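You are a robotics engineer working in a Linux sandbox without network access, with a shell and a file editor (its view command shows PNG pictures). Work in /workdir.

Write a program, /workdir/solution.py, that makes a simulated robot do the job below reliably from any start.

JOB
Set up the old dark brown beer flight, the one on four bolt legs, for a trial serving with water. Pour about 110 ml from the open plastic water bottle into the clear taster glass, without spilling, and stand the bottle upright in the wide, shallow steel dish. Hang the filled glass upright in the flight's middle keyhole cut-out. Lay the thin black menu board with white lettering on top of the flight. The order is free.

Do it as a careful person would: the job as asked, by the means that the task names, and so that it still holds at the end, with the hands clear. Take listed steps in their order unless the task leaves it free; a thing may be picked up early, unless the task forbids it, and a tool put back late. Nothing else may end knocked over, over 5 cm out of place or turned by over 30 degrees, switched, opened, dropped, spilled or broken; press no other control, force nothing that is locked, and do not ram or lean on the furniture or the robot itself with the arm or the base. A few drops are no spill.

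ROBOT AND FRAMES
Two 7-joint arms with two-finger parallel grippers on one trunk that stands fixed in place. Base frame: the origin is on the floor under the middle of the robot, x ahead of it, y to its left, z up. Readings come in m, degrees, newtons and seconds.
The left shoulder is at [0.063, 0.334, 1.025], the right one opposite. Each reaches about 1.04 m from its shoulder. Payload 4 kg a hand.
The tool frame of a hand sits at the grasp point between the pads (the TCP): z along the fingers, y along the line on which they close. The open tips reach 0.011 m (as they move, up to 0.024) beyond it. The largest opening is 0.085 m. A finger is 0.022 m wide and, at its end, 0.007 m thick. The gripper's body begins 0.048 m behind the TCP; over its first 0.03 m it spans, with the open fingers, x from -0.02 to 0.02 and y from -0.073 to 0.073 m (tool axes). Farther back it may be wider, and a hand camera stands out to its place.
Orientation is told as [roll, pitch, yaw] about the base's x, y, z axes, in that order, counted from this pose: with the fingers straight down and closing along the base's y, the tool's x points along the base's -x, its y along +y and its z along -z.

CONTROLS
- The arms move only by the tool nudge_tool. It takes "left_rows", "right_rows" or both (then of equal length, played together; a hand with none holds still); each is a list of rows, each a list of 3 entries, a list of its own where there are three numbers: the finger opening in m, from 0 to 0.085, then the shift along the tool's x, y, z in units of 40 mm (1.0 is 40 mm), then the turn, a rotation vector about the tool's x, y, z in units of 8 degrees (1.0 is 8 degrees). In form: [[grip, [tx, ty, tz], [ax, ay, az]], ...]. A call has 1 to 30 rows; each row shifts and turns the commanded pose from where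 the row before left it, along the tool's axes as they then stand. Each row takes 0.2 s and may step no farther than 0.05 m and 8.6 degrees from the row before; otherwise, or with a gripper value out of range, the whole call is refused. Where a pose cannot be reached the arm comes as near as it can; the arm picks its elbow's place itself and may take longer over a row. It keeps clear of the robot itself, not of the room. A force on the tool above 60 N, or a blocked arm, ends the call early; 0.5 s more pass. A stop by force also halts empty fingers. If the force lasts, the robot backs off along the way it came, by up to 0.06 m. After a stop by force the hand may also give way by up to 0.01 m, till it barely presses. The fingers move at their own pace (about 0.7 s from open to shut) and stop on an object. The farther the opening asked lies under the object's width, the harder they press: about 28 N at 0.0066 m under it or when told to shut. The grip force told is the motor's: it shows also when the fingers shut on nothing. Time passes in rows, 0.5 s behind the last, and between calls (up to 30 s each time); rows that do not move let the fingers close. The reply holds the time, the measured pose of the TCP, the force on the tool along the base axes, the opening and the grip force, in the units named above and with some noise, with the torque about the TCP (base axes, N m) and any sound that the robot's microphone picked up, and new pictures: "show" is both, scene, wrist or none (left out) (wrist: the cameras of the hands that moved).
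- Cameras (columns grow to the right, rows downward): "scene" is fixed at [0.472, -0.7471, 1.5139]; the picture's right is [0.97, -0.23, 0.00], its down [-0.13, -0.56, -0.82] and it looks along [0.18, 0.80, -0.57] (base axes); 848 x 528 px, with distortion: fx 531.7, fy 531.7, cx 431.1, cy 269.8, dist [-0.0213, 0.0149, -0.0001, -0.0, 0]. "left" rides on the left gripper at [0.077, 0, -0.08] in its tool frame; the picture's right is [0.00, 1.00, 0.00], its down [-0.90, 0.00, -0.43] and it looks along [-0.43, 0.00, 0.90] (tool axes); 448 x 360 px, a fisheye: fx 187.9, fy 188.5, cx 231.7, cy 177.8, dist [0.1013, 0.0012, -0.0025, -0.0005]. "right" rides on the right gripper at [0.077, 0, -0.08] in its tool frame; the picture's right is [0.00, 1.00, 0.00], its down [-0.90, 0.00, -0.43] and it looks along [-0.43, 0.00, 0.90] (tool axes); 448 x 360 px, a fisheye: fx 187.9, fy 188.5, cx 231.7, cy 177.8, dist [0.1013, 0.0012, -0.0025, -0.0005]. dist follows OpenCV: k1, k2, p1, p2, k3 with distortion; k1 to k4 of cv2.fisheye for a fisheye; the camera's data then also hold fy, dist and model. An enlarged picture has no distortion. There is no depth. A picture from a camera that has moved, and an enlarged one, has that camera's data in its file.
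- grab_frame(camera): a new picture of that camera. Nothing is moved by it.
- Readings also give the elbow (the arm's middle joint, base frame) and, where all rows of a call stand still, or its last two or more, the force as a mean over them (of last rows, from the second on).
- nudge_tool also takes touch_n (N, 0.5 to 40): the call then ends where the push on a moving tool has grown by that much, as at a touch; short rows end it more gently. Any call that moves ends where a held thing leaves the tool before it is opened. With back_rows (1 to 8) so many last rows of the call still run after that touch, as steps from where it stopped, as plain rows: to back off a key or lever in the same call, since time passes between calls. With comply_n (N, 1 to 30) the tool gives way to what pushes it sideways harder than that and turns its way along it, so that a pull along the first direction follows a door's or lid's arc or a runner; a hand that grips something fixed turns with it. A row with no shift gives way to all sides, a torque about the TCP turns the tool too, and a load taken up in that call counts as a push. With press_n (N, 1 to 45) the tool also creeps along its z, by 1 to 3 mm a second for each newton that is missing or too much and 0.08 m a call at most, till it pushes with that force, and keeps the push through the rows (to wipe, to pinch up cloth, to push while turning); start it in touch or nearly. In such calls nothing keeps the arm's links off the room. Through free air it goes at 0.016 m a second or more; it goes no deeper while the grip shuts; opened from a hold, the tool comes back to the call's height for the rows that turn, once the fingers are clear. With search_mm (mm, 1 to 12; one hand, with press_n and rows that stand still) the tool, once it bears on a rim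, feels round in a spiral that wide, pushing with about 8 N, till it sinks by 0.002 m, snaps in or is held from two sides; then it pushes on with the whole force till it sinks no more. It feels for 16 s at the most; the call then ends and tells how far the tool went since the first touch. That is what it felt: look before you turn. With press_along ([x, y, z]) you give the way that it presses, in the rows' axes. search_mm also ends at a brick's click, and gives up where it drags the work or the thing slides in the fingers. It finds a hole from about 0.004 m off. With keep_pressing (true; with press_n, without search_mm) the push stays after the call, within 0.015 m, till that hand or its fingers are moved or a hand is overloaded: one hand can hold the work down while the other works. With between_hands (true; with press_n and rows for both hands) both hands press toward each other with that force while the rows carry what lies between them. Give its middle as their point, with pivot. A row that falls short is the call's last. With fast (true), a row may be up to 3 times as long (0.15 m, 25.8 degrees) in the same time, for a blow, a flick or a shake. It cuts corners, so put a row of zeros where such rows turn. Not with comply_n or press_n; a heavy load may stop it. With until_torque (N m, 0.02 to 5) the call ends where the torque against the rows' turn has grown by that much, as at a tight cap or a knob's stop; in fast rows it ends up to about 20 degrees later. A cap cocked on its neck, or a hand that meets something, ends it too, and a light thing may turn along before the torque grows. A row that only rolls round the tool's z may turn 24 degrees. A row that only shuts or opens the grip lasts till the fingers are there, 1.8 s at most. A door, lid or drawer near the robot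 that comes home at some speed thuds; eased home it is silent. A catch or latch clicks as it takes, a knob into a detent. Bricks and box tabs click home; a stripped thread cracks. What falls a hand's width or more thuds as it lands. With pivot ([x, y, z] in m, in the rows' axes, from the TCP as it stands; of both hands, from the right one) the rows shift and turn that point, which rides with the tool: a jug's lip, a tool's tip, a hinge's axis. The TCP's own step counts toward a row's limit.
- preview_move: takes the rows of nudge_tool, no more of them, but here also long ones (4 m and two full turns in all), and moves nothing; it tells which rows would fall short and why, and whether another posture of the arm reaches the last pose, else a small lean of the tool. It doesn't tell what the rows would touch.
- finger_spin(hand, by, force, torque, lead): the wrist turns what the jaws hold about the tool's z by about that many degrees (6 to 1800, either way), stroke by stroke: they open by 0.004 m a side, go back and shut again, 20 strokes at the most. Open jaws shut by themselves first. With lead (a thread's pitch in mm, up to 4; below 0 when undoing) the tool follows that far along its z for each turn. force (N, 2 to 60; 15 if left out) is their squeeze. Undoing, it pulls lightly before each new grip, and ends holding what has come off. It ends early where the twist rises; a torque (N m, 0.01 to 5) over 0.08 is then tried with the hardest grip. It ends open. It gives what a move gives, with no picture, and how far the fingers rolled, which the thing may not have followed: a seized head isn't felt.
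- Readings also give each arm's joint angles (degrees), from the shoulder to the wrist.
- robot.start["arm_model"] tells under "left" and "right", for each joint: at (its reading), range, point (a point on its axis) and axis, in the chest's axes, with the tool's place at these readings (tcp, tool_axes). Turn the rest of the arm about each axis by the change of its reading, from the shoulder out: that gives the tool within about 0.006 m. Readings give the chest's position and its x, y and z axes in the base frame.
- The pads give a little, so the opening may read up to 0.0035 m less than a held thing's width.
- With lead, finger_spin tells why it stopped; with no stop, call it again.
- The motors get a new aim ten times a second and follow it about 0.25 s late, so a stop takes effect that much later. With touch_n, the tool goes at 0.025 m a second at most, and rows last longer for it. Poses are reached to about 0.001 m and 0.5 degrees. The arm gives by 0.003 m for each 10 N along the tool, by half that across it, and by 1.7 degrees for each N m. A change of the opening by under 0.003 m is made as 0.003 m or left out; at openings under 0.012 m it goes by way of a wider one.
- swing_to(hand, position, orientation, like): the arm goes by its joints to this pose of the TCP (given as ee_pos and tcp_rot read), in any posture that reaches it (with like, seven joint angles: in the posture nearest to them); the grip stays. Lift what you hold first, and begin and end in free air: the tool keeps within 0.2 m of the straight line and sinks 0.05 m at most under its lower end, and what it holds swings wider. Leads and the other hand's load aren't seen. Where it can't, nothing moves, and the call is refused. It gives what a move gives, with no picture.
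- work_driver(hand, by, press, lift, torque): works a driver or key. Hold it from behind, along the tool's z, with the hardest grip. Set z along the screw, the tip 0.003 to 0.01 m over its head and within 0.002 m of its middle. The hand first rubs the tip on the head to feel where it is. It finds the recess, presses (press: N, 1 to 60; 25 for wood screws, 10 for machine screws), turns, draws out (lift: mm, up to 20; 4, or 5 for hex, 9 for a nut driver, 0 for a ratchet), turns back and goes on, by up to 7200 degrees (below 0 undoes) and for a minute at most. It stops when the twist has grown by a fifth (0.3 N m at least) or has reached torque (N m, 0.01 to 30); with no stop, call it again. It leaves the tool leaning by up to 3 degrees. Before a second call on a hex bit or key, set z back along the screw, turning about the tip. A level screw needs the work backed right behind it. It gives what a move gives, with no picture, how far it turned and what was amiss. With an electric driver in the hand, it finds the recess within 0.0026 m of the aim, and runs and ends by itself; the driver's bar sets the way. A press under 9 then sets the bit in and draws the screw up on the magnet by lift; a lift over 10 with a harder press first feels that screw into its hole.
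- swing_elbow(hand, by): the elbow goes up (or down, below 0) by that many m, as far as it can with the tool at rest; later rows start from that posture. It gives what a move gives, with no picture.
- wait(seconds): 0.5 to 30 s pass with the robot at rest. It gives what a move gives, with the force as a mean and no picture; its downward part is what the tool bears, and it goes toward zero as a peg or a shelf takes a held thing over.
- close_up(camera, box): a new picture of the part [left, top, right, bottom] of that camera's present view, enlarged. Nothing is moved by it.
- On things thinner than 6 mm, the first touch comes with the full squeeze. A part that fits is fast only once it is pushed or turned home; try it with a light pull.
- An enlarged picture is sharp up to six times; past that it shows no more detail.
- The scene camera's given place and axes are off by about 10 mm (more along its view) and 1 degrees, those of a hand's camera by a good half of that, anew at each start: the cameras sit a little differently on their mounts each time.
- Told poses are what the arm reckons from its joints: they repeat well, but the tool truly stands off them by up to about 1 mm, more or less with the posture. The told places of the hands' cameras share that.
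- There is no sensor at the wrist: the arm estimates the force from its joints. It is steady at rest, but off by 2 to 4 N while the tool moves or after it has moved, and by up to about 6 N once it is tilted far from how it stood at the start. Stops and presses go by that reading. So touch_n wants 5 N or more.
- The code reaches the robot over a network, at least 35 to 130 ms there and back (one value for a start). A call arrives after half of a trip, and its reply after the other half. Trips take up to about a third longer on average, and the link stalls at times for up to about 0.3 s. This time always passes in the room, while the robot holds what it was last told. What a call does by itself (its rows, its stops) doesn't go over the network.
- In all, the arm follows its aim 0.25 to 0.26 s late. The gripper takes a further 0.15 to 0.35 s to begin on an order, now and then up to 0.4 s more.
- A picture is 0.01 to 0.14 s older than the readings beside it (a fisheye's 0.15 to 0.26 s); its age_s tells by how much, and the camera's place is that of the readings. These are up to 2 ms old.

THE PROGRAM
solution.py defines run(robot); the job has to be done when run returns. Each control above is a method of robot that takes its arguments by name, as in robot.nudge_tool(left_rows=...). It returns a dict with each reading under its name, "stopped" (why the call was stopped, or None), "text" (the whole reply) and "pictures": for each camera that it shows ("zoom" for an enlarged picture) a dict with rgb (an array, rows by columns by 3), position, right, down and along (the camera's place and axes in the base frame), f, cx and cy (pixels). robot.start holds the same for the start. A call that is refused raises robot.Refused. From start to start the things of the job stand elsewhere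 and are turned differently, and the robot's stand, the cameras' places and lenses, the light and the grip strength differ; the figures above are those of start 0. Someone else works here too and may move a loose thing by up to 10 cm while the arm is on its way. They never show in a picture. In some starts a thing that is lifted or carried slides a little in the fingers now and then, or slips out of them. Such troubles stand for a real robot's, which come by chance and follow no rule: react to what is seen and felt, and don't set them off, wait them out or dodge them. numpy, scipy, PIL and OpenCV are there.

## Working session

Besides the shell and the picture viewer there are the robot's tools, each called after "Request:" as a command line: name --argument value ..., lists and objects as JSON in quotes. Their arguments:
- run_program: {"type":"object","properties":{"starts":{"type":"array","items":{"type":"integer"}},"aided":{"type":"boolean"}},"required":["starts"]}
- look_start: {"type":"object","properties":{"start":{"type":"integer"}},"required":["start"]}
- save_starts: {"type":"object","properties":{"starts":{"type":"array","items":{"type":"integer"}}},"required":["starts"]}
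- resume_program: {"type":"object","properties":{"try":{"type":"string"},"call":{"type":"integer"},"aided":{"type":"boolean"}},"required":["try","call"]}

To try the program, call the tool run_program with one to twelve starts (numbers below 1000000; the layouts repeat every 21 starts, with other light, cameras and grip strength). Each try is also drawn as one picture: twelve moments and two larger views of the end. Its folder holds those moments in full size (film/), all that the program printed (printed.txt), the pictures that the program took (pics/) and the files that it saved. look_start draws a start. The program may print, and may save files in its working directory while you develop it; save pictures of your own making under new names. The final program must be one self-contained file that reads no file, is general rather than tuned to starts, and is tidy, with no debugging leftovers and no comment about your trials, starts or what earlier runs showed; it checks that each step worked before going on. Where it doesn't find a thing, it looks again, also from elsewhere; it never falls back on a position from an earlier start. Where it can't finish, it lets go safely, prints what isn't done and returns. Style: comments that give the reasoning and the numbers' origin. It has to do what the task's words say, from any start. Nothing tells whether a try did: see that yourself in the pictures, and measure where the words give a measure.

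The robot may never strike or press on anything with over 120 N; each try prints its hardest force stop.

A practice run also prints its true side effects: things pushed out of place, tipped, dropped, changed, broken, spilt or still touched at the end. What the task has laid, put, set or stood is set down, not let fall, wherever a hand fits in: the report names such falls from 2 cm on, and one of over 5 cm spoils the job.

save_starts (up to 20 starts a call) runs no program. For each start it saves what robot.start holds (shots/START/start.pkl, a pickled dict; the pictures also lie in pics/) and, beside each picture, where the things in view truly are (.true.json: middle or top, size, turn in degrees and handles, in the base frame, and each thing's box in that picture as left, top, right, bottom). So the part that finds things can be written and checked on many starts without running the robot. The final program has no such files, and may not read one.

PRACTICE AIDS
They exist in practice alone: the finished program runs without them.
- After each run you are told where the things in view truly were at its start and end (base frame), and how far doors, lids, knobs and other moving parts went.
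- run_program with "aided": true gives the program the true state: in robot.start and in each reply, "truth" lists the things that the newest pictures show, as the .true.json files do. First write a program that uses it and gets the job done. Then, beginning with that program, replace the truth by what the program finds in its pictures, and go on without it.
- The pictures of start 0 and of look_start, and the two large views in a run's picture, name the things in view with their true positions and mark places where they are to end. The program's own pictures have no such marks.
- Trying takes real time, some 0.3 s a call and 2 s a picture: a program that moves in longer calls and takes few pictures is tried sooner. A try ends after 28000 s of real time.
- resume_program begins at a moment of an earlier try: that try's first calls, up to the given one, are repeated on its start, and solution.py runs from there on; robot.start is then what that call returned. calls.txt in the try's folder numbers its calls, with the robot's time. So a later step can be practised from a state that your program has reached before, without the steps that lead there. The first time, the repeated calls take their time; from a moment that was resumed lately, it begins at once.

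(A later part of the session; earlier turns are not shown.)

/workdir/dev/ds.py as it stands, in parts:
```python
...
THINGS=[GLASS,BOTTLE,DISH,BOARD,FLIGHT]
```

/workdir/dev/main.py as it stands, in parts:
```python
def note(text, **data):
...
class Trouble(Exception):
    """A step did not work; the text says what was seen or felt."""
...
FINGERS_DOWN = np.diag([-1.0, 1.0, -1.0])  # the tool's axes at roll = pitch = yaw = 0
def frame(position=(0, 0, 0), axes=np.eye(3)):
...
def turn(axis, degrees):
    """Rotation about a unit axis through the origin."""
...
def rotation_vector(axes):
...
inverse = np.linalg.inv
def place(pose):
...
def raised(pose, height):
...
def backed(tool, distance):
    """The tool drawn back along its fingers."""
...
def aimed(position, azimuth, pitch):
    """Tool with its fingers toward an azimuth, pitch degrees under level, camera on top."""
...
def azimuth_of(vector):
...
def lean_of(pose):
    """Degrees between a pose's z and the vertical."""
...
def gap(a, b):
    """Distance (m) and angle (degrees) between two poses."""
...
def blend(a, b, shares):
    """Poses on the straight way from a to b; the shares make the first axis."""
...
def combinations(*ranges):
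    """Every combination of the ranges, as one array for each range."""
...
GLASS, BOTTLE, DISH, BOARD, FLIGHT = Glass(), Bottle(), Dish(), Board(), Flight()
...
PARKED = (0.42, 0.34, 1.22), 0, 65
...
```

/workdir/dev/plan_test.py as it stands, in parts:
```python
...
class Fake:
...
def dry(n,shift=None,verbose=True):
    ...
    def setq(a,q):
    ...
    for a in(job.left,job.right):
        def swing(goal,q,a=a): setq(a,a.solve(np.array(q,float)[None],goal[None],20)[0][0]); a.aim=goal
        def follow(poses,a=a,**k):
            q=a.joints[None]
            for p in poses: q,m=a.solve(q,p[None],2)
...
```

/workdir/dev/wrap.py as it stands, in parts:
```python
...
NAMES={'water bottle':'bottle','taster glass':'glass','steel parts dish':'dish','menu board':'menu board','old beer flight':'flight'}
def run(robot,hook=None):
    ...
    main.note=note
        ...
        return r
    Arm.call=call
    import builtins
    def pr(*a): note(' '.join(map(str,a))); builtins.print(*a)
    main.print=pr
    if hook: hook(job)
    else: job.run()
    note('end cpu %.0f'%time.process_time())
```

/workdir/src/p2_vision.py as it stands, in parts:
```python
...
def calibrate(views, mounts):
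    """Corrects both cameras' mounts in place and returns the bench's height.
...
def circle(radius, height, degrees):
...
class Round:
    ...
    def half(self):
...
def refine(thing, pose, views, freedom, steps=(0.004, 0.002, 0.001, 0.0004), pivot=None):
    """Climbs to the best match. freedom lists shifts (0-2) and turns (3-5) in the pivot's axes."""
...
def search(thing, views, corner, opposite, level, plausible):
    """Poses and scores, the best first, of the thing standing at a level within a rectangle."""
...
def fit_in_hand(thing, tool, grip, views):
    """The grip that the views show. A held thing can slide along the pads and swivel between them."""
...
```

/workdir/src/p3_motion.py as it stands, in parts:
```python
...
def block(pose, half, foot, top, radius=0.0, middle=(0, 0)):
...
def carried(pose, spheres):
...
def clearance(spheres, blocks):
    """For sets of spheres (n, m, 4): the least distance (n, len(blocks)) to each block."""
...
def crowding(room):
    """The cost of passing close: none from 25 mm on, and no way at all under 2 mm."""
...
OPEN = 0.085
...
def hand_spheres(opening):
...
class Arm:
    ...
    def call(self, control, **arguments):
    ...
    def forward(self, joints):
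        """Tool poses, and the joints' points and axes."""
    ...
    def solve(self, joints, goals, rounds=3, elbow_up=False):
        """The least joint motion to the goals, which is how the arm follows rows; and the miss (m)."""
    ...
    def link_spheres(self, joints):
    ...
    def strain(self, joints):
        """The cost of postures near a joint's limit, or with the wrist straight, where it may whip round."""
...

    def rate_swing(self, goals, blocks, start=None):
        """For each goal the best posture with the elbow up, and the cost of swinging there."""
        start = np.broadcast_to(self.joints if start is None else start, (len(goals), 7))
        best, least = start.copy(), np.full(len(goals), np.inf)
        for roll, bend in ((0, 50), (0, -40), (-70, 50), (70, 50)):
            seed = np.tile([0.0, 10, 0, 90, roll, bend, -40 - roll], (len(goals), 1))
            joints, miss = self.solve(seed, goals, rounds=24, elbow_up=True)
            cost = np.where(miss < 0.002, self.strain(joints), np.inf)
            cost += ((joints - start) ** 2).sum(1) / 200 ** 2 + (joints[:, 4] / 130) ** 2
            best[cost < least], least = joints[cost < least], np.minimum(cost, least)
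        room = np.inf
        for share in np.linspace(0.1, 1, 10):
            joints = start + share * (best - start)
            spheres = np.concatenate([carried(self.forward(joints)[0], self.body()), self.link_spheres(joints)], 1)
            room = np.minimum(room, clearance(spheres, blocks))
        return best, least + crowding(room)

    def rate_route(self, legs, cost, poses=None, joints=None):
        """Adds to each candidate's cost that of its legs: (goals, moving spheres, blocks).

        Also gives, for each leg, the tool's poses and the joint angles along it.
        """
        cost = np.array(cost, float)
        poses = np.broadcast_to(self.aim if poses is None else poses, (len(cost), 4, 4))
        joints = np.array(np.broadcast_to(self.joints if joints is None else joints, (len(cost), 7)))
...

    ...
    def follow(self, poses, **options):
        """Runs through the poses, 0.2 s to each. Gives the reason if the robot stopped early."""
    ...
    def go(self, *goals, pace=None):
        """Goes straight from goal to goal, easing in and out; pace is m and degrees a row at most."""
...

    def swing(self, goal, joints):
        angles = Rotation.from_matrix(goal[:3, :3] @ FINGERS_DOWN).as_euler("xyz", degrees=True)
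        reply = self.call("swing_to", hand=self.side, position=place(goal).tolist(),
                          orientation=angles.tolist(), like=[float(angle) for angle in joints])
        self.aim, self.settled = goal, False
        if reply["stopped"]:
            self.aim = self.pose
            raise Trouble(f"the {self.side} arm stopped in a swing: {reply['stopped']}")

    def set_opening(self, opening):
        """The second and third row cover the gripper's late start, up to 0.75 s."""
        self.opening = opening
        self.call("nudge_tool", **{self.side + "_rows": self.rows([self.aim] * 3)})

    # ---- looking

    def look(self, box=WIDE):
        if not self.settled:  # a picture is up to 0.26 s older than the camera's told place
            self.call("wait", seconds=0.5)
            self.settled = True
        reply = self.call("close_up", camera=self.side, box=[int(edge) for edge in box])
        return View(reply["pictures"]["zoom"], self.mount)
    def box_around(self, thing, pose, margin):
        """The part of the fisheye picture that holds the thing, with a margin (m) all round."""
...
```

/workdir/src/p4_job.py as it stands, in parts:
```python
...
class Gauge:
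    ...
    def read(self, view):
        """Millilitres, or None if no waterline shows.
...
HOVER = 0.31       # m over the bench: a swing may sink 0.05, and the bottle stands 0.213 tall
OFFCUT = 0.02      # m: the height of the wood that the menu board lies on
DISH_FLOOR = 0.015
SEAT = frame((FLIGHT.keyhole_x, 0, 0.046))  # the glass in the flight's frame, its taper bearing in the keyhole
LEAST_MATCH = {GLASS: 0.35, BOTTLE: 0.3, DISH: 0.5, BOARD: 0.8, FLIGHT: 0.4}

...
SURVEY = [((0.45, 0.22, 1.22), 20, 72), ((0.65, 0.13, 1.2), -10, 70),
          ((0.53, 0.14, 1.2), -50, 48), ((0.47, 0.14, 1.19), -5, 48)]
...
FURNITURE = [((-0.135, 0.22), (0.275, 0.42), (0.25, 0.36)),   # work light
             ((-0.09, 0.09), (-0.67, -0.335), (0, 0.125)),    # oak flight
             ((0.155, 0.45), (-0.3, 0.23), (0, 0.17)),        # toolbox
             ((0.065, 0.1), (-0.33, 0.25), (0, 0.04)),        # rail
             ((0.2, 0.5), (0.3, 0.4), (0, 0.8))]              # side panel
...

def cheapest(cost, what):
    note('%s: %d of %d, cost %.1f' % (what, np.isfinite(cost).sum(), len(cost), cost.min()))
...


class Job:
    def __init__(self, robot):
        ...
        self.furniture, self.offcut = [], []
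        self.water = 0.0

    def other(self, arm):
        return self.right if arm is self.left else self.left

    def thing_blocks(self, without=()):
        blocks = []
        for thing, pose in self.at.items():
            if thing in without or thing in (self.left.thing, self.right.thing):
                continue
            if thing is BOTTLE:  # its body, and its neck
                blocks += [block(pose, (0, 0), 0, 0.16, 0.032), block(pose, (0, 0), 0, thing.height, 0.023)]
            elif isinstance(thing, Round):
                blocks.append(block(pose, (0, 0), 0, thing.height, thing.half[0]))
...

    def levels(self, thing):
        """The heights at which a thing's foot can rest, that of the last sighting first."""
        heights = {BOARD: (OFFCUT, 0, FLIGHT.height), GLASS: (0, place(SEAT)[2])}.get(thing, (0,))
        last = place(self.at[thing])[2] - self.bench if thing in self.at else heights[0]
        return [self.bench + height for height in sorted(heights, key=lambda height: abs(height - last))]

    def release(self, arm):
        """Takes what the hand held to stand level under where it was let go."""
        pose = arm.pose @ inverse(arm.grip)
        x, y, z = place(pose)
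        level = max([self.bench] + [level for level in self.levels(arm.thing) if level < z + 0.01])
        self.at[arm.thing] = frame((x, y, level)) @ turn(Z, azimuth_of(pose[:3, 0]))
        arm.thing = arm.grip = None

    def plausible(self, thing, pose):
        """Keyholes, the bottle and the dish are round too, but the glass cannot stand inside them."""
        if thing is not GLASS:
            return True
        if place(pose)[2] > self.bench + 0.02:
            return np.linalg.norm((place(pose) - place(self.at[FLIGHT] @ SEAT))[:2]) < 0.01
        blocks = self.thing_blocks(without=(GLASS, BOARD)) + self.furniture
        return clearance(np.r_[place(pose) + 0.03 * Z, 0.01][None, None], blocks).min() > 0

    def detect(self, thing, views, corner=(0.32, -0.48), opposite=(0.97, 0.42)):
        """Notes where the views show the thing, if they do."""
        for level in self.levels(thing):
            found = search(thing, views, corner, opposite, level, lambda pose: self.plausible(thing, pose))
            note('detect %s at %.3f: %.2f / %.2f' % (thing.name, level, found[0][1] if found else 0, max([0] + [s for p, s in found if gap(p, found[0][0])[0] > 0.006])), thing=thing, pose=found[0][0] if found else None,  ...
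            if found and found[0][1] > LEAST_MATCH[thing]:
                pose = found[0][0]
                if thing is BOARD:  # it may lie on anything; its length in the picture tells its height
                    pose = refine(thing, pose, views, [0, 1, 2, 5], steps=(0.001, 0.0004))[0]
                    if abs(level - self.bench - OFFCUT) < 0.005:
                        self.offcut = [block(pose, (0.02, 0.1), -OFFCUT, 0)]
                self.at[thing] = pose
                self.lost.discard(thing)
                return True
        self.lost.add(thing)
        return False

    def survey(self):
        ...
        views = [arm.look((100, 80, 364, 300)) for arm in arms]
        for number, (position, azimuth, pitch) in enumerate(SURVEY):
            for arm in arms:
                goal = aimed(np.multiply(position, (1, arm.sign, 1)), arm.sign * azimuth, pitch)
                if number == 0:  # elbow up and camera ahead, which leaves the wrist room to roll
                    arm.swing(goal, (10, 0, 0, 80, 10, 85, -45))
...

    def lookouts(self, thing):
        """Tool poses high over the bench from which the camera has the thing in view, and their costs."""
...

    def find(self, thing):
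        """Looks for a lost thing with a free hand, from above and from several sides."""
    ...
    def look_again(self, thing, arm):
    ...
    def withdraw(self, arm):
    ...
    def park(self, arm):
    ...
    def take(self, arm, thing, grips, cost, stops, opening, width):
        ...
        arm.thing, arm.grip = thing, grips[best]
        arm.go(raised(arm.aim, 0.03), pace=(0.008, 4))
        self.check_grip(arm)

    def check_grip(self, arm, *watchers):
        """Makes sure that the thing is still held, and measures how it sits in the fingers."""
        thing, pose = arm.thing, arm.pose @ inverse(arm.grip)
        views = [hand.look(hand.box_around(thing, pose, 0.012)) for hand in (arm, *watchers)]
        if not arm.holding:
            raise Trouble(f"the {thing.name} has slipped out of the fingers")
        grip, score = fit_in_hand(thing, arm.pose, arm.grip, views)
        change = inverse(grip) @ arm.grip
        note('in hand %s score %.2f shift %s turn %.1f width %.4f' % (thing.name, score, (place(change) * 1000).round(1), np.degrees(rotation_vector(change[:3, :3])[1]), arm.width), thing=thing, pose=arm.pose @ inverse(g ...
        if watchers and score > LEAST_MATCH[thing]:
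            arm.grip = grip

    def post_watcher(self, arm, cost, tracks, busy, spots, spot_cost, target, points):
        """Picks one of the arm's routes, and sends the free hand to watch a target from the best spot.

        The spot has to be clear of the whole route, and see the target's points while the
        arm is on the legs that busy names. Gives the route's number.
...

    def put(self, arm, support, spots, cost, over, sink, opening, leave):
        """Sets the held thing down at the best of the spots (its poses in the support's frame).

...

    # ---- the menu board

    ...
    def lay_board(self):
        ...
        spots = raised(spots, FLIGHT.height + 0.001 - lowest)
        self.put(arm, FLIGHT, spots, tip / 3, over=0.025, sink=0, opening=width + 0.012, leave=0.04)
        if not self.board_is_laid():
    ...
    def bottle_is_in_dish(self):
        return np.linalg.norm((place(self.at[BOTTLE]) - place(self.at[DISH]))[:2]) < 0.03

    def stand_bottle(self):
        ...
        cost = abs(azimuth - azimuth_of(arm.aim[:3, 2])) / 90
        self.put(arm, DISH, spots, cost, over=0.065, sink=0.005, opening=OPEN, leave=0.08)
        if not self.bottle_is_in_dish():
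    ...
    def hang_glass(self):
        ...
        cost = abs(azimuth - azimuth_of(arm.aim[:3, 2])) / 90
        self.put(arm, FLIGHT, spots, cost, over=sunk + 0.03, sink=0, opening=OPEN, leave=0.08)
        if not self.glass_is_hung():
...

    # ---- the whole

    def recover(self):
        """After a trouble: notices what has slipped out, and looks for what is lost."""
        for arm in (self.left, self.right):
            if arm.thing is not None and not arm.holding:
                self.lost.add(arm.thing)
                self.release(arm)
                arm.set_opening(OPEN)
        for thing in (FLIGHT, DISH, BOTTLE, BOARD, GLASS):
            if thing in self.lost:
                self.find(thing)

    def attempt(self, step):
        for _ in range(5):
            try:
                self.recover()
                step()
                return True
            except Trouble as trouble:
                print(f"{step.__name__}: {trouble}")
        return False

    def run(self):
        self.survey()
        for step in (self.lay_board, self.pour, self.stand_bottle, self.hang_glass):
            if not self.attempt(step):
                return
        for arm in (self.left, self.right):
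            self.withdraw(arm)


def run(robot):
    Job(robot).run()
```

```bash
cd /workdir; python3 - <<'E'
p='src/p3_motion.py'; s=open(p).read()
old=s[s.index('    def rate_swing(self'):s.index('    def rate_route(')]
new='''    def rate_swing(self, goals, blocks, start=None):
        """For each goal the best posture with the elbow up, and the cost of swinging there."""
        start = np.broadcast_to(self.joints if start is None else start, (len(goals), 7))
        best, least = start.copy(), np.full(len(goals), np.inf)
        for roll, bend in ((0, 50), (0, -40), (-70, 50), (70, 50)):
            seed = np.tile([0.0, 10, 0, 90, roll, bend, -40 - roll], (len(goals), 1))
            joints, miss = self.solve(seed, goals, rounds=24, elbow_up=True)
            cost = np.where(miss < 0.002, self.strain(joints), np.inf)
            cost += ((joints - start) ** 2).sum(1) / 200 ** 2 + (joints[:, 4] / 130) ** 2
            cost += (np.minimum(joints[:, 1], 0) / 25) ** 2 + (joints[:, 2] / 25) ** 2  # elbow behind or aside
            best[cost < least], least = joints[cost < least], np.minimum(cost, least)
        room, first, last = np.inf, place(self.forward(start)[0]), place(goals)
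        for share in np.linspace(0.1, 1, 10):
            joints = start + share * (best - start)
            tools = self.forward(joints)[0]
            spheres = np.concatenate([carried(tools, self.body()), self.link_spheres(joints)], 1)
            room = np.minimum(room, clearance(spheres, blocks))
            # Past 0.2 m from the straight line or 0.05 m under it, swing_to refuses or takes another way.
            line = first + np.linspace(0, 1, 11)[:, None, None] * (last - first)
            least[np.linalg.norm(line - place(tools), axis=2).min(0) > 0.19] = np.inf
            least[place(tools)[:, 2] < line[..., 2].min(0) - 0.045] = np.inf
        return best, least + crowding(room)

'''
s=s.replace(old,new); open(p,'w').write(s)

p='src/p4_job.py'; s=open(p).read()
old=s[s.index('def cheapest('):s.index('class Job:')]
s=s.replace(old,'')
s=s.replace('cheapest(','self.choose(')
s=s.replace('''        self.water = 0.0

    def other(self, arm):
        return self.right if arm is self.left else self.left
''','''        self.water = 0.0
        self.retries = 0    # of the present step

    def other(self, arm):
        return self.right if arm is self.left else self.left

    def choose(self, cost, what):
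        """The number of the cheapest candidate. Retries shuffle the near ties, so as to try other ways."""
        note('%s: %d of %d, cost %.1f' % (what, np.isfinite(cost).sum(), len(cost), cost.min()))
        if not np.isfinite(cost.min()):
            raise Trouble(f"there is no clear way to {what}")
        return int((cost + self.retries * np.random.default_rng(self.retries).random(len(cost))).argmin())
''')
old=s[s.index('    def levels(self'):s.index('    def lookouts(self')]
new='''    def levels(self, thing):
        """The heights at which a thing's foot can rest, that of the last sighting first."""
        heights = {BOARD: (OFFCUT, 0, FLIGHT.height), BOTTLE: (0, DISH_FLOOR), GLASS: (0, place(SEAT)[2])}
        last = place(self.at[thing])[2] if thing in self.at else self.bench + OFFCUT * (thing is BOARD)
        return sorted(self.bench + np.array(heights.get(thing, [0])), key=lambda level: abs(level - last))

    def is_over(self, pose, support, spot, reach):
        return support in self.at and np.linalg.norm((place(pose) - place(self.at[support] @ spot))[:2]) < reach

    def plausible(self, thing, pose):
        """The bottle stands higher only in the dish, and the glass only in its keyhole."""
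        higher = place(pose)[2] > self.bench + 0.008
        if thing is BOTTLE:
            return higher == self.is_over(pose, DISH, frame(), DISH.half[0])
        if thing is GLASS and higher:
            return self.is_over(pose, FLIGHT, SEAT, 0.015)
        if thing is GLASS:  # keyholes, the bottle and the dish are round too, but it cannot stand inside them
            centre = np.r_[place(pose) + 0.03 * Z, 0.01]
            return clearance(centre[None, None], self.room(without=(GLASS, BOARD))).min() > 0
        return True

    def detect(self, thing, views, corner=(0.32, -0.48), opposite=(0.97, 0.42)):
        """Notes where the views show the thing, if they do."""
        for level in self.levels(thing):
            found = search(thing, views, corner, opposite, level, lambda pose: self.plausible(thing, pose))
            note('detect %s at %.3f: %.2f / %.2f' % (thing.name, level, found[0][1] if found else 0, max([0] + [s for p, s in found if gap(p, found[0][0])[0] > 0.006])), thing=thing, pose=found[0][0] if found else None, views=views)
            if found and found[0][1] > LEAST_MATCH[thing]:
                break
        else:
            self.lost.add(thing)
            return False
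        pose = found[0][0]
        if thing is BOARD:  # it may lie on anything; its length in the picture tells its height
            pose = refine(thing, pose, views, [0, 1, 2, 5], steps=(0.001, 0.0004))[0]
            if abs(level - self.bench - OFFCUT) < 0.005:
                self.offcut = [block(pose, (0.02, 0.1), -OFFCUT, 0)]
        if thing is FLIGHT and not self.furniture:
            self.furniture = [block(pose, (np.ptp(x) / 2, np.ptp(y) / 2), *z, middle=(np.mean(x), np.mean(y)))
                              for x, y, z in FURNITURE]
        self.at[thing] = pose
        self.lost.discard(thing)
        return True

    def survey(self):
        """Both hands look over the bench from above everything on it; on a retry from farther back."""
        arms = self.left, self.right
        views = [arm.look((100, 80, 364, 300)) for arm in arms]
        for number, (position, azimuth, pitch) in enumerate(SURVEY):
            for arm in arms:
                position = np.multiply(SURVEY[number][0], (1, arm.sign, 1)) - 0.015 * self.retries * X
                goal = aimed(position, arm.sign * azimuth, pitch)
                if number == 0:  # elbow up and camera ahead, which leaves the wrist room to roll
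                    arm.swing(goal, (10, 0, 0, 80, 10, 85, -45))
                else:
                    arm.go(goal)
            views += [arm.look((100, 20, 364, 240)) for arm in arms]
        self.bench = calibrate(views, self.mounts)
        note('bench %.4f' % self.bench, mounts=self.mounts)
        for thing in THINGS:
            self.detect(thing, views)

'''
new=new.replace('''for number, (position, azimuth, pitch) in enumerate(SURVEY):
            for arm in arms:
                position = np.multiply(SURVEY[number][0], (1, arm.sign, 1)) - 0.015 * self.retries * X
                goal = aimed(position, arm.sign * azimuth, pitch)''','''for number, ((x, y, z), azimuth, pitch) in enumerate(SURVEY):
            for arm in arms:
                goal = aimed((x - 0.015 * self.retries, arm.sign * y, z), arm.sign * azimuth, pitch)''')
s=s.replace(old,new)
s=s.replace('''LEAST_MATCH = {''','''THINGS = FLIGHT, DISH, BOTTLE, BOARD, GLASS  # in the order of finding: the glass is the faintest
LEAST_MATCH = {''')

old=s[s.index('        arm.go(raised(arm.aim, 0.03), pace=(0.008, 4))'):s.index('    def post_watcher(self')]
new='''        arm.go(raised(arm.aim, 0.03), pace=(0.008, 4))
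        self.check_grip(arm)

    def check_grip(self, arm, watcher=None):
        """Makes sure that the thing is still held; with both cameras, also measures how it has slid."""
        thing, pose = arm.thing, arm.pose @ inverse(arm.grip)
        if not arm.holding:
            raise Trouble(f"the {thing.name} has slipped out of the fingers")
        if watcher is None or thing is BOARD:  # the board has 5 mm of pad under it, so it holds or it drops
            return
        views = [hand.look(hand.box_around(thing, pose, 0.012)) for hand in (arm, watcher)]
        grip, score = fit_in_hand(thing, arm.pose, arm.grip, views)
        change = inverse(grip) @ arm.grip
        note('in hand %s score %.2f shift %s turn %.1f width %.4f' % (thing.name, score, (place(change) * 1000).round(1), np.degrees(rotation_vector(change[:3, :3])[1]), arm.width), thing=thing, pose=arm.pose @ inverse(grip), views=views, tool=arm.pose, grip=arm.grip)
        distance, angle = gap(grip, arm.grip)
        if score > 0.2 and (distance > 0.002 or angle > 2.5):  # less is within the fit's own error
            arm.grip = grip

'''
s=s.replace(old,new)

old=s[s.index('    def put(self'):s.index('    # ---- the menu board')]
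new='''    def carry(self, arm, spots, cost, over, leave):
        """Brings the held thing to a height over the best of the spots (poses of the thing).

        Gives that spot's number, and the tracks from there down and away again.
        """
        self.park(self.other(arm))
        spot, level, swerve = combinations(range(len(spots)), (0.07, 0.145, 0.25), (0, -0.12, 0.12))
        spot = spot.astype(int)
        goals, heights = spots[spot] @ arm.grip, place(spots[spot])[:, 2] - self.bench
        height = place(arm.aim @ inverse(arm.grip))[2] - self.bench
        start = raised(arm.aim, np.maximum(level - height, 0))
        end = raised(goals, np.maximum(level - heights, over))
        middle = blend(start, end, [0.5])[0]
        middle[:, :3, 3] += circle(swerve, 0, azimuth_of(place(end) - place(start)) + 90)
        body, blocks = arm.body(), self.blocks(arm)
        legs = [(way, body, blocks) for way in (start, middle, end, raised(goals, over))]
        legs += [(raised(way, 0.008), hand_spheres(LET_GO[arm.thing]), blocks) for way in (goals, backed(goals, leave))]
        cost, tracks = arm.rate_route(legs, cost[spot] + 12 * level + 15 * abs(swerve))
        best = self.choose(cost, f"put the {arm.thing.name} down")
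        note('put spot %d level %.2f swerve %.2f az %.0f lean %.0f' % (spot[best], level[best], swerve[best], azimuth_of(goals[best][:3, 2]), lean_of(spots[spot[best]])))
        arm.go(start[best], *([middle[best]] if swerve[best] else []), end[best], raised(goals[best], over))
        return spot[best], [(ways[:, [best]], postures[:, [best]]) for ways, postures in tracks[3:]]

    def lower(self, arm, spot, sink, leave):
        """Lowers the thing till it touches or has gone sink past the spot, opens, and backs away."""
        goal, height = spot @ arm.grip, 0.016
        arm.go(raised(goal, height), pace=(0.008, 3))
        for _ in range(2):  # the force reading drifts by 4 N, so an early touch has to come twice
            # At 1.5 mm a row the stop, which acts 0.25 s late, lets the push grow by 6 N more at most.
            heights = np.linspace(height, -sink, 2 + int((height + sink) / 0.0015))[1:]
            touched = arm.follow(raised(goal, heights), touch_n=7)
            height = place(arm.pose)[2] - place(goal)[2]
            note('down: %s short %.4f joints %s' % (bool(touched), height, arm.joints))
            if height < 0.006:
                break
        self.check_grip(arm)
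        self.release(arm)
        arm.go(backed(arm.aim, leave), pace=(0.015, 4))

    def release(self, arm):
        """Opens the hand, and takes what it held to stand right under it till a look tells better."""
        thing, pose = arm.thing, arm.pose @ inverse(arm.grip)
        x, y, z = place(pose)
        level = max([self.bench] + [level for level in self.levels(thing) if level < z + 0.01])
        self.at[thing] = frame((x, y, level)) @ turn(Z, azimuth_of(pose[:3, 0]))
        arm.thing = arm.grip = None
        arm.set_opening(LET_GO[thing])

    def put(self, arm, support, spots, cost, over, sink, leave):
        """Sets the held thing down at the best of the spots (its poses in the support's frame).

        The holding hand's camera is half blind, so the other hand looks at the support and
        the thing before it goes down.
        """
        thing, watcher = arm.thing, self.other(arm)
        best, tracks = self.carry(arm, self.at[support] @ spots, cost, over, leave)
        edge = circle(1, 0, np.arange(0, 360, 45)) * [*support.half, 0] + support.height * Z
        self.post_watcher(arm, np.zeros(1), tracks, slice(1), *self.lookouts(support), support, edge)
        self.check_grip(arm, watcher)
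        spot = self.at[support] @ spots[best]
        arm.go(*raised(spot @ arm.grip, [over, 0.016]), pace=(0.008, 3))
        self.check_grip(arm, watcher)
        self.lower(arm, spot, sink, leave)
        self.look_again(thing, arm)
        self.park(watcher)

    def put_aside(self, arm):
        """Sets a thing that could not be placed down again where it was taken, or near there."""
        x, y, twist = combinations((0, -0.08, -0.16), (0, 0.08, -0.08), (0, 30, -30))
        spots = frame(np.c_[x, y, 0 * x]) @ self.at[arm.thing] @ turn(Z, twist)
        spots[np.hypot(x, y) > 0, 2, 3] = self.bench
        cost = np.where(place(spots)[:, 0] > BENCH_FRONT + 0.06, 30 * np.hypot(x, y) + abs(twist) / 30, np.inf)
        best, _ = self.carry(arm, spots, cost, over=0.03, leave=0.06)
        self.lower(arm, spots[best], sink=0.005, leave=0.06)

'''
s=s.replace(old,new)
s=s.replace("over=0.025, sink=0, opening=width + 0.012, leave=0.04","over=0.025, sink=0, leave=0.04")
s=s.replace("sink=0.005, opening=OPEN, leave=0.08","sink=0.005, leave=0.08").replace("sink=0, opening=OPEN, leave=0.08","sink=0, leave=0.08")
s=s.replace("LEAST_MATCH = {","LET_GO = {GLASS: OPEN, BOTTLE: OPEN, BOARD: 0.062}  # the opening that frees each thing\nLEAST_MATCH = {")
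s=s.replace("OFFCUT = 0.02 ","BENCH_FRONT = 0.4  # m: the bench begins at or before this x\nOFFCUT = 0.02 ")
s=s.replace('''        return np.linalg.norm((place(self.at[BOTTLE]) - place(self.at[DISH]))[:2]) < 0.03''','''        return self.is_over(self.at[BOTTLE], DISH, frame(), 0.035)''')
old=s[s.index('    # ---- the whole'):]
new='''    # ---- the whole

    def recover(self):
        """After a trouble: notices what has slipped out, and looks for what is lost."""
        for arm in (self.left, self.right):
            if arm.thing is not None and not arm.holding:
                self.lost.add(arm.thing)
                self.release(arm)
        for thing in THINGS:
            if thing in self.lost:
                self.find(thing)

    def attempt(self, step, what):
        """Each step begins from what is held and seen, so after a trouble it can simply be run again."""
        for self.retries in range(6):
            try:
                self.recover()
                step()
                return True
            except Trouble as trouble:
                print(f"Trouble while trying to {what}: {trouble}.")
        return False

    def free_hands(self):
        for arm in (self.left, self.right):
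            if arm.holding:
                self.put_aside(arm)
        for arm in (self.left, self.right):
            self.withdraw(arm)

    def run(self):
        """The board goes first, while the flight is bare and no water can be spilt."""
        steps = [(self.lay_board, "lay the menu board on the flight"), (self.pour, "pour the water"),
                 (self.stand_bottle, "stand the bottle in the dish"), (self.hang_glass, "hang the glass")]
        undone = []
        surveyed = self.attempt(self.survey, "look over the bench")
        for step, what in steps:
            if not (surveyed and self.attempt(step, what)):
                undone.append(what)
            if surveyed and (undone or step == self.hang_glass):
                self.attempt(self.free_hands, "free the hands")
        print("Not done: " + "; ".join(undone) + "." if undone else f"Done, with {self.water:.0f} ml in the glass.")


def run(robot):
    Job(robot).run()
'''
s=s.replace(old,new)
open(p,'w').write(s)
E
grep -n "bench = block" src/p4_job.py; cd dev; sed -i 's/^THINGS=.*//' ds.py; python3 -c "import ds"; (python3 plan_test.py q 0 1 2 3 4 5 6 7 8 9 10 > /tmp/a.txt 2>&1 &  python3 plan_test.py q 11 12 13 14 15 16 17 18 19 20 > /tmp/b.txt 2>&1; wait); cut -c1-260 /tmp/a.txt /tmp/b.txt
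```

```text
113:        bench = block(frame(self.bench * Z), (0.4, 1), -0.5, 0, middle=(0.7, 0))
0 ok 8s 9/12 0.7 | 14/162 12.3 | 37/117 0.1 | 35/117 2.2 | 24/80 2.7 | 15/144 1.1 | 22/68 0.6 | 84/9792 1.9 | 39/171 1.0 | 17/117 0.2 | 14/117 4.4 | 36/60 1.1 | 70/117 2.8 | 12/117 0.1 | 12/117 4.4
1 FAIL there is no clear way to park the hand 7s 8/12 2.9 | 7/162 15.4 | 25/117 0.1 | 23/117 2.8 | 39/80 1.4 | 66/144 5.2 | 36/68 0.8 | 75/9792 6.0 | 95/171 1.8 | 16/117 0.2 | 13/117 4.4
2 FAIL there is no clear way to park the hand 7s 7/12 1.4 | 7/162 15.4 | 28/117 0.1 | 26/117 2.8 | 44/80 1.5 | 67/144 0.8 | 40/68 0.7 | 89/9792 1.5 | 76/171 1.2 | 24/117 0.1 | 24/117 4.4
3 ok 7s 9/12 0.7 | 15/162 12.3 | 37/117 0.1 | 35/117 2.2 | 56/80 1.9 | 14/144 0.9 | 32/68 0.7 | 113/9792 1.7 | 58/171 1.2 | 56/117 0.1 | 55/117 3.6 | 44/60 1.0 | 78/117 2.8 | 12/117 0.1 | 12/117 4.4
4 FAIL there is no clear way to park the hand 6s 10/12 0.7 | 36/162 9.2 | 43/117 0.0 | 43/117 1.6 | 42/80 2.5 | 44/144 0.8 | 36/68 0.7 | 87/9792 1.6 | 74/171 1.1 | 53/117 0.1 | 53/117 3.5
5 ok 7s 9/12 0.7 | 20/162 12.3 | 37/117 0.1 | 35/117 2.2 | 36/80 1.7 | 14/144 0.9 | 28/68 0.7 | 80/9792 1.6 | 36/171 1.1 | 16/117 0.2 | 16/117 4.4 | 45/60 1.1 | 74/117 2.8 | 12/117 0.1 | 12/117 4.4
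6 ok 6s 10/12 0.8 | 20/162 12.3 | 33/117 0.1 | 31/117 2.2 | 35/80 1.8 | 17/144 1.0 | 16/68 0.8 | 91/9792 1.8 | 54/171 0.9 | 30/117 0.1 | 27/117 4.5 | 19/60 1.8 | 69/117 2.8 | 11/117 0.1 | 11/117 4.4
7 ok 6s 7/12 1.4 | 7/162 15.4 | 28/117 0.1 | 26/117 2.8 | 35/80 1.9 | 46/144 11.5 | 24/68 0.6 | 15/9792 14.2 | 100/171 2.0 | 16/117 0.1 | 16/117 4.7 | 35/60 1.1 | 63/117 2.6 | 13/117 0.1 | 11/117 4.3
8 ok 6s 8/12 3.0 | 7/162 15.4 | 25/117 0.1 | 23/117 2.8 | 38/80 3.2 | 14/144 0.8 | 40/68 0.7 | 145/9792 1.6 | 101/171 1.1 | 50/117 0.1 | 49/117 3.0 | 46/60 1.2 | 82/117 2.6 | 8/117 0.1 | 8/117 4.3
9 FAIL there is no clear way to park the hand 4s 10/12 0.8 | 26/162 12.3 | 33/117 0.1 | 31/117 2.2 | 54/80 2.0 | 64/144 0.9 | 26/68 0.8 | 24/9792 2.2 | 94/171 1.0 | 55/117 0.1 | 55/117 3.2
10 ok 6s 8/12 3.0 | 5/162 15.4 | 25/117 0.1 | 23/117 2.8 | 51/80 1.3 | 45/144 1.2 | 26/68 0.7 | 89/9792 2.1 | 74/171 1.3 | 17/117 0.2 | 14/117 4.4 | 43/60 1.0 | 72/117 2.7 | 8/117 0.1 | 8/117 4.3
11 FAIL there is no clear way to park the hand 7s 10/12 0.8 | 20/162 12.3 | 33/117 0.1 | 31/117 2.2 | 39/80 2.7 | 52/144 0.9 | 36/68 0.7 | 123/9792 1.6 | 92/171 1.2 | 56/117 0.1 | 56/117 3.2
12 ok 6s 10/12 0.8 | 19/162 12.3 | 33/117 0.1 | 31/117 2.2 | 41/80 1.4 | 32/144 1.3 | 32/68 0.7 | 60/9792 2.1 | 88/171 1.2 | 24/117 0.1 | 23/117 4.4 | 41/60 1.0 | 68/117 3.2 | 29/117 0.1 | 25/117 4.3
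13 ok 8s 10/12 0.8 | 26/162 12.3 | 33/117 0.1 | 31/117 2.2 | 28/80 1.9 | 14/144 1.0 | 30/68 0.7 | 80/9792 1.7 | 62/171 1.1 | 27/117 0.1 | 24/117 4.1 | 44/60 1.2 | 77/117 2.7 | 11/117 0.1 | 11/117 4.4
14 ok 8s 12/12 2.1 | 30/162 12.3 | 30/117 0.1 | 29/117 2.3 | 37/80 1.3 | 61/144 2.0 | 38/68 0.7 | 65/9792 2.8 | 102/171 1.9 | 27/117 0.1 | 24/117 4.1 | 46/60 1.3 | 74/117 2.7 | 7/117 0.2 | 7/117 4.4
15 ok 8s 12/12 2.2 | 26/162 12.3 | 30/117 0.1 | 23/117 2.9 | 44/80 1.0 | 15/144 0.8 | 22/68 0.7 | 103/9792 1.6 | 60/171 1.0 | 38/117 0.2 | 38/117 4.1 | 30/60 1.0 | 67/117 2.8 | 25/117 0.1 | 21/117 4.4
16 ok 8s 12/12 2.2 | 33/162 12.3 | 30/117 0.1 | 23/117 2.9 | 37/80 1.6 | 58/144 1.6 | 28/68 0.8 | 24/9792 2.3 | 127/171 1.1 | 36/117 0.2 | 36/117 4.1 | 42/60 1.6 | 79/117 3.1 | 27/117 0.1 | 25/117 4.4
17 FAIL there is no clear way to park the hand 7s 10/12 0.7 | 36/162 9.2 | 43/117 0.0 | 43/117 1.6 | 42/80 2.3 | 53/144 0.8 | 36/68 0.7 | 75/9792 1.6 | 42/171 1.1 | 23/117 0.1 | 20/117 4.4
18 ok 8s 10/12 0.8 | 26/162 12.3 | 33/117 0.1 | 31/117 2.2 | 46/80 1.1 | 12/144 0.8 | 22/68 0.8 | 91/9792 1.6 | 36/171 1.3 | 18/117 0.2 | 15/117 4.4 | 43/60 1.6 | 79/117 3.0 | 29/117 0.1 | 27/117 4.3
19 ok 8s 9/12 0.7 | 20/162 12.3 | 37/117 0.1 | 35/117 2.2 | 28/80 2.0 | 14/144 1.0 | 36/68 0.7 | 123/9792 1.7 | 57/171 1.3 | 16/117 0.2 | 13/117 4.4 | 41/60 1.3 | 87/117 2.6 | 12/117 0.1 | 12/117 4.4
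20 FAIL there is no clear way to park the hand 7s 9/12 0.7 | 15/162 12.3 | 37/117 0.1 | 35/117 2.2 | 34/80 1.4 | 39/144 0.8 | 20/68 0.5 | 50/9792 1.6 | 93/171 1.0 | 29/117 0.2 | 29/117 4.4
```

```bash
cd /workdir/dev; cat > t13.py <<'E'
from plan_test import *
for n in (1,2,4,9):
    res,out,t,job=dry(n); a=job.right
    p,az,pi=PARKED; goal=aimed(np.multiply(p,(1,-1,1)),az,pi)
    j,c=a.rate_swing(goal[None],job.blocks(a)); print(n,res,a.joints.round(),j.round(),c,place(a.aim))
    q=a.joints+np.linspace(0,1,11)[:,None]*(j[0]-a.joints); print(place(a.forward(q)[0]).round(2).T)
E
python3 t13.py; grep -n "swing_to" ../runs/016_start2/calls.txt | cut -c1-250
```

```text
1 FAIL there is no clear way to park the hand [  28.   14.  -34.  109. -104.  -89.   58.] [[ -3. -11.  -0.  89.  -1.  76.   3.]] [inf] [ 0.4904 -0.2069  1.17  ]
[[ 0.49  0.56  0.6   0.62  0.62  0.61  0.6   0.57  0.54  0.49  0.42]
 [-0.21 -0.16 -0.12 -0.08 -0.06 -0.05 -0.06 -0.09 -0.16 -0.25 -0.34]
 [ 1.17  1.21  1.26  1.31  1.34  1.35  1.34  1.31  1.27  1.24  1.22]]
2 FAIL there is no clear way to park the hand [  66.    7.    0.  115. -108.  -81.   59.] [[ -3. -11.   0.  89.  -1.  76.   3.]] [inf] [ 0.4499 -0.1632  1.17  ]
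[[ 0.45  0.51  0.55  0.57  0.58  0.57  0.56  0.55  0.52  0.48  0.42]
 [-0.16 -0.11 -0.07 -0.04 -0.02 -0.02 -0.04 -0.08 -0.15 -0.24 -0.34]
 [ 1.17  1.21  1.25  1.3   1.33  1.34  1.33  1.3   1.27  1.24  1.22]]
4 FAIL there is no clear way to park the hand [-66.  24. -30.  95. 129. -97. -60.] [[ -3. -11.  -0.  89.  -1.  76.   3.]] [inf] [ 0.4385 -0.3556  1.17  ]
[[ 0.44  0.55  0.63  0.69  0.7   0.69  0.66  0.62  0.56  0.5   0.42]
 [-0.36 -0.36 -0.39 -0.43 -0.47 -0.52 -0.54 -0.54 -0.5  -0.43 -0.34]
 [ 1.17  1.2   1.25  1.31  1.35  1.38  1.37  1.34  1.29  1.25  1.22]]
9 FAIL there is no clear way to park the hand [-50.  10. -18. 111. 114. -84. -59.] [[ -3. -11.  -0.  89.  -1.  76.   3.]] [inf] [ 0.4612 -0.2561  1.17  ]
[[ 0.46  0.55  0.62  0.66  0.66  0.65  0.62  0.58  0.54  0.49  0.42]
 [-0.26 -0.29 -0.34 -0.39 -0.45 -0.49 -0.52 -0.52 -0.48 -0.42 -0.34]
 [ 1.17  1.2   1.25  1.3   1.33  1.35  1.34  1.31  1.27  1.24  1.22]]
3:3 10.7 s swing_to
4:4 21.1 s swing_to
27:27 77.7 s swing_to
28:28 83.9 s swing_to
41:41 108.0 s swing_to
58:58 126.4 s swing_to
60:60 133.8 s swing_to
61:61 140.5 s swing_to
76:76 162.8 s swing_to
170:170 239.3 s swing_to
172:172 250.5 s swing_to
190:190 277.8 s swing_to
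191:191 281.1 s swing_to
204:204 305.0 s swing_to
221:221 326.2 s swing_to
```

```bash
cd /workdir; python3 - <<'E'
p='src/p3_motion.py'; s=open(p).read()
old=s[s.index('    def rate_swing(self'):s.index('    def rate_route(')]
new='''    def rate_swing(self, goals, blocks, start=None):
        """For each goal the best posture with the elbow up, and the cost of swinging there."""
        start = np.broadcast_to(self.joints if start is None else start, (len(goals), 7))
        wrists = (0, 50), (0, -40), (-70, 50), (70, 50)
        seeds = [start] + [np.tile([0.0, 10, 0, 90, roll, bend, -40 - roll], (len(goals), 1)) for roll, bend in wrists]
        ends, costs = [], []
        for seed in seeds:
            end, miss = self.solve(seed, goals, rounds=24, elbow_up=True)
            cost = np.where(miss < 0.002, self.strain(end), np.inf)
            cost += ((end - start) ** 2).sum(1) / 200 ** 2 + (end[:, 4] / 130) ** 2
            cost += (np.minimum(end[:, 1], 0) / 25) ** 2 + (end[:, 2] / 25) ** 2  # elbow behind or aside
            live = np.isfinite(cost)
            if live.any():
                cost[live] += self.swing_path_cost(start[live], end[live], blocks)
            ends.append(end)
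            costs.append(cost)
        return np.array(ends)[np.argmin(costs, 0), np.arange(len(goals))], np.min(costs, 0)

    def swing_path_cost(self, start, end, blocks):
        """The cost of the way on which all joints turn evenly."""
        shares = np.linspace(0, 1, 11)[:, None, None]
        first, last = place(self.forward(start)[0]), place(self.forward(end)[0])
        line, room, astray = first + shares * (last - first), np.inf, False
        for joints in start + shares[1:] * (end - start):
            tools = self.forward(joints)[0]
            spheres = np.concatenate([carried(tools, self.body()), self.link_spheres(joints)], 1)
            room = np.minimum(room, clearance(spheres, blocks))
            # Past 0.2 m from the straight line or 0.05 m under it, swing_to refuses or goes another way.
            astray |= np.linalg.norm(line - place(tools), axis=2).min(0) > 0.19
            astray |= place(tools)[:, 2] < line[..., 2].min(0) - 0.045
        return crowding(room) + 6 * astray

'''
s=s.replace(old,new); open(p,'w').write(s)
E
cd dev; python3 - <<'E'
s=open('plan_test.py').read()
s=s.replace("def swing(goal,q,a=a): setq","def swing(goal,q,a=a):\n            if a.swing_path_cost(a.joints[None],np.array(q,float)[None],[[9,9,0,0,0,0,0,0]])[0]>5: out.append('ASTRAY: ASTRAY, cost %s'%a.side)\n            setq")
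open('plan_test.py','w').write(s)
E
python3 -c "import ds"; (python3 plan_test.py q 0 1 2 3 4 5 6 7 8 9 10 > /tmp/a.txt 2>&1 &  python3 plan_test.py q 11 12 13 14 15 16 17 18 19 20 > /tmp/b.txt 2>&1; wait); sed -E 's/[0-9]+\/[0-9]+ //g' /tmp/a.txt /tmp/b.txt | cut -c1-260
```

```text
0 ok 8s 0.7 | 12.3 | 0.1 | 2.2 | 2.7 | 1.1 | 0.6 | 1.9 | 1.0 | 0.2 | 4.4 | 1.1 | 2.8 | 0.1 | 4.4
1 ok 7s 2.9 | 15.4 | 0.1 | 2.8 | 1.4 | 5.2 | 0.8 | 6.0 | 1.8 | 0.2 | 4.4 | ASTRAY right | 1.4 | 2.5 | 0.1 | 4.3
2 ok 8s 1.4 | 15.4 | 0.1 | 2.8 | 1.5 | 0.8 | 0.7 | 1.5 | 1.2 | 0.1 | 4.4 | ASTRAY right | 1.3 | 2.5 | 0.1 | 4.3
3 ok 7s 0.7 | 12.3 | 0.1 | 2.2 | 1.9 | 0.9 | 0.7 | 1.7 | 1.2 | 0.1 | 3.6 | 1.0 | 2.8 | 0.1 | 4.4
4 ok 7s 0.7 | 9.2 | 0.0 | 1.5 | 2.5 | 0.8 | 0.7 | 1.6 | 1.1 | 0.1 | 3.5 | ASTRAY right | 1.2 | 2.9 | 0.0 | 4.4
5 ok 6s 0.7 | 12.3 | 0.1 | 2.2 | 1.7 | 0.9 | 0.7 | 1.6 | 1.1 | 0.2 | 4.4 | 1.1 | 2.8 | 0.1 | 4.4
6 ok 8s 0.8 | 12.3 | 0.1 | 2.2 | 1.8 | 1.0 | 0.8 | 1.8 | 0.9 | 0.1 | 4.5 | 1.8 | 2.8 | 0.1 | 4.4
7 ok 8s 1.4 | 15.4 | 0.1 | 2.8 | 1.9 | 11.5 | 0.6 | 14.2 | 2.0 | 0.1 | 4.7 | 1.1 | 2.6 | 0.1 | 4.3
8 ok 7s 3.0 | 15.4 | 0.1 | 2.8 | 3.2 | 0.8 | 0.7 | 1.6 | 1.1 | 0.1 | 3.1 | 1.2 | 2.6 | 0.1 | 4.3
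9 ok 8s 0.8 | 12.3 | 0.1 | 2.2 | 2.0 | 0.9 | 0.8 | 2.2 | 1.0 | 0.1 | 3.2 | ASTRAY right | 1.6 | 2.5 | 0.2 | 4.4
10 ok 9s 3.0 | 15.4 | 0.1 | 2.8 | 1.3 | 1.2 | 0.7 | 2.1 | 1.3 | 0.2 | 4.4 | 1.0 | 2.7 | 0.1 | 4.3
11 ok 11s 0.8 | 12.3 | 0.1 | 2.2 | 2.6 | 0.9 | 0.7 | 1.7 | 1.0 | 0.1 | 3.2 | 1.2 | 2.6 | 0.1 | 4.4
12 ok 10s 0.8 | 12.3 | 0.1 | 2.2 | 1.4 | 1.3 | 0.7 | 2.1 | 1.2 | 0.1 | 4.4 | 1.0 | 3.2 | 0.1 | 4.3
13 ok 9s 0.8 | 12.3 | 0.1 | 2.2 | 1.9 | 1.0 | 0.7 | 1.7 | 1.1 | 0.1 | 4.1 | 1.2 | 2.7 | 0.1 | 4.4
14 ok 7s 2.1 | 12.3 | 0.1 | 2.3 | 1.3 | 2.0 | 0.7 | 2.8 | 1.9 | 0.1 | 4.1 | 1.3 | 2.7 | 0.2 | 4.4
15 ok 6s 2.2 | 12.3 | 0.1 | 2.9 | 1.0 | 0.8 | 0.7 | 1.6 | 1.0 | 0.2 | 4.1 | 1.0 | 2.8 | 0.1 | 4.4
16 ok 7s 2.2 | 12.3 | 0.1 | 2.9 | 1.6 | 1.6 | 0.8 | 2.3 | 1.1 | 0.2 | 4.1 | 1.6 | 3.1 | 0.1 | 4.4
17 ok 8s 0.7 | 9.2 | 0.0 | 1.5 | 2.3 | 0.8 | 0.7 | 1.6 | 1.1 | 0.2 | 4.4 | 1.3 | 2.7 | 7.0 | 11.0 | ASTRAY right
18 ok 10s 0.8 | 12.3 | 0.1 | 2.2 | 1.1 | 0.8 | 0.8 | 1.6 | 1.3 | 0.2 | 4.4 | 1.6 | 3.0 | 0.1 | 4.3
19 ok 8s 0.7 | 12.3 | 0.1 | 2.2 | 2.0 | 1.0 | 0.7 | 1.7 | 1.3 | 0.2 | 4.4 | 1.3 | 2.6 | 0.1 | 4.4
20 ok 7s 0.7 | 12.3 | 0.1 | 2.2 | 1.4 | 0.8 | 0.5 | 1.6 | 1.0 | 0.2 | 4.4 | 1.1 | 2.7 | 7.1 | 11.1 | ASTRAY right
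```

```bash
cd /workdir; python3 - <<'E'
p='src/p3_motion.py'; s=open(p).read()
old=s[s.index('    def rate_swing(self'):s.index('    def rate_route(')]
new='''    def rate_swing(self, goals, blocks, start=None):
        """For each goal the best posture with the elbow up, and the cost of swinging there."""
        start = np.broadcast_to(self.joints if start is None else start, (len(goals), 7))
        wrists = (0, 50), (0, -40), (-70, 50), (70, 50)
        seeds = [start] + [np.tile([0.0, 10, 0, 90, roll, bend, -40 - roll], (len(goals), 1)) for roll, bend in wrists]
        ends, costs = [], []
        for seed in seeds:
            end, miss = self.solve(seed, goals, rounds=24, elbow_up=True)
            cost = np.where(miss < 0.002, self.strain(end), np.inf)
            cost += ((end - start) ** 2).sum(1) / 200 ** 2 + (end[:, 4] / 130) ** 2
            cost += (np.minimum(end[:, 1], 0) / 25) ** 2 + (end[:, 2] / 25) ** 2  # elbow behind or aside
            room = np.inf
            for joints in np.linspace(start, end, 13)[1:]:
                spheres = np.concatenate([carried(self.forward(joints)[0], self.body()), self.link_spheres(joints)], 1)
                room = np.minimum(room, clearance(spheres, blocks))
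            ends.append(end)
            costs.append(cost + crowding(room))
        return np.array(ends)[np.argmin(costs, 0), np.arange(len(goals))], np.min(costs, 0)

'''
s=s.replace(old,new)
old=s[s.index('    def swing(self'):s.index('    def set_opening(')]
new='''    def swing(self, goal, joints):
        """Turns all joints evenly into a posture.

        Past 0.2 m from the straight line or 0.05 m under it, swing_to would refuse or go
        another way than the one that was checked, so a wide arc is made in thirds.
        """
        postures = np.linspace(self.joints, joints, 7)
        tools = np.r_[self.forward(postures[:-1])[0], goal[None]]
        off = place(tools) - np.linspace(place(tools[0]), place(goal), 7)
        wide = np.linalg.norm(off, axis=1).max() > 0.17 or off[:, 2].min() < -0.04
        for stop in (2, 4, 6) if wide else (6,):
            angles = Rotation.from_matrix(tools[stop, :3, :3] @ FINGERS_DOWN).as_euler("xyz", degrees=True)
            reply = self.call("swing_to", hand=self.side, position=place(tools[stop]).tolist(),
                              orientation=angles.tolist(), like=postures[stop].tolist())
            note('swing %s %d off %s' % (self.side, stop, (self.joints - postures[stop]).round()))
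            self.aim, self.settled = tools[stop], False
            if reply["stopped"]:
                self.aim = self.pose
                raise Trouble(f"the {self.side} arm stopped in a swing: {reply['stopped']}")

'''
s=s.replace(old,new)
open(p,'w').write(s)
E
cd dev; python3 - <<'E'
s=open('plan_test.py').read()
a=s.index("def swing(goal,q,a=a):"); b=s.index("            setq(a,a.solve(np.array(q")
s=s[:a]+"def swing(goal,q,a=a):\n"+s[b:]
open('plan_test.py','w').write(s)
s=open('wrap.py').read()
s=s.replace("    Arm.call=call\n",'''    Arm.call=call
    og=Job.check_grip
    def cg(self,arm,w=None):
        for t in job.readings.get('truth') or []:
            if NAMES.get(t['name'])==arm.thing.name and w is None: note('grip check width %.4f'%arm.width)
        return og(self,arm,w)
    Job.check_grip=cg
''')
open('wrap.py','w').write(s)
E
python3 -c "import ds"; (python3 plan_test.py q 0 1 2 3 4 5 6 7 8 9 10 > /tmp/a.txt 2>&1 &  python3 plan_test.py q 11 12 13 14 15 16 17 18 19 20 > /tmp/b.txt 2>&1; wait); sed -E 's/[0-9]+\/[0-9]+ //g' /tmp/a.txt /tmp/b.txt | cut -c1-260 | awk '{print $1,$2,$3}' | tr '\n' ';'
cat > /workdir/dev/lg.sh <<'E'
#!/bin/bash
# short log of a run
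for d in "$@"; do echo "== $d"; grep -v -E "gauge|\] t |watch the|park the|swing (left|right)|grip check|STOPPED nudge_tool: stopped in row [0-9]+ \((left|right) hand\): the force on the tool changed by as much" /workdir/runs/$d/log.txt | sed -E 's/ pos \[[^]]*\]//; s/joints \[.*//; s/ +/ /g' | cut -c1-170; grep -E "\] t " /workdir/runs/$d/log.txt | awk '$11>0{printf "%s/%s ", $7+0,$11}'; echo; done
E
chmod +x lg.sh
```

```text
0 ok 7s;1 ok 7s;2 ok 7s;3 ok 7s;4 ok 7s;5 ok 7s;6 ok 7s;7 ok 10s;8 ok 10s;9 ok 7s;10 ok 9s;11 ok 7s;12 ok 7s;13 ok 7s;14 ok 6s;15 ok 8s;16 ok 9s;17 ok 9s;18 ok 8s;19 ok 9s;20 ok 9s;
```

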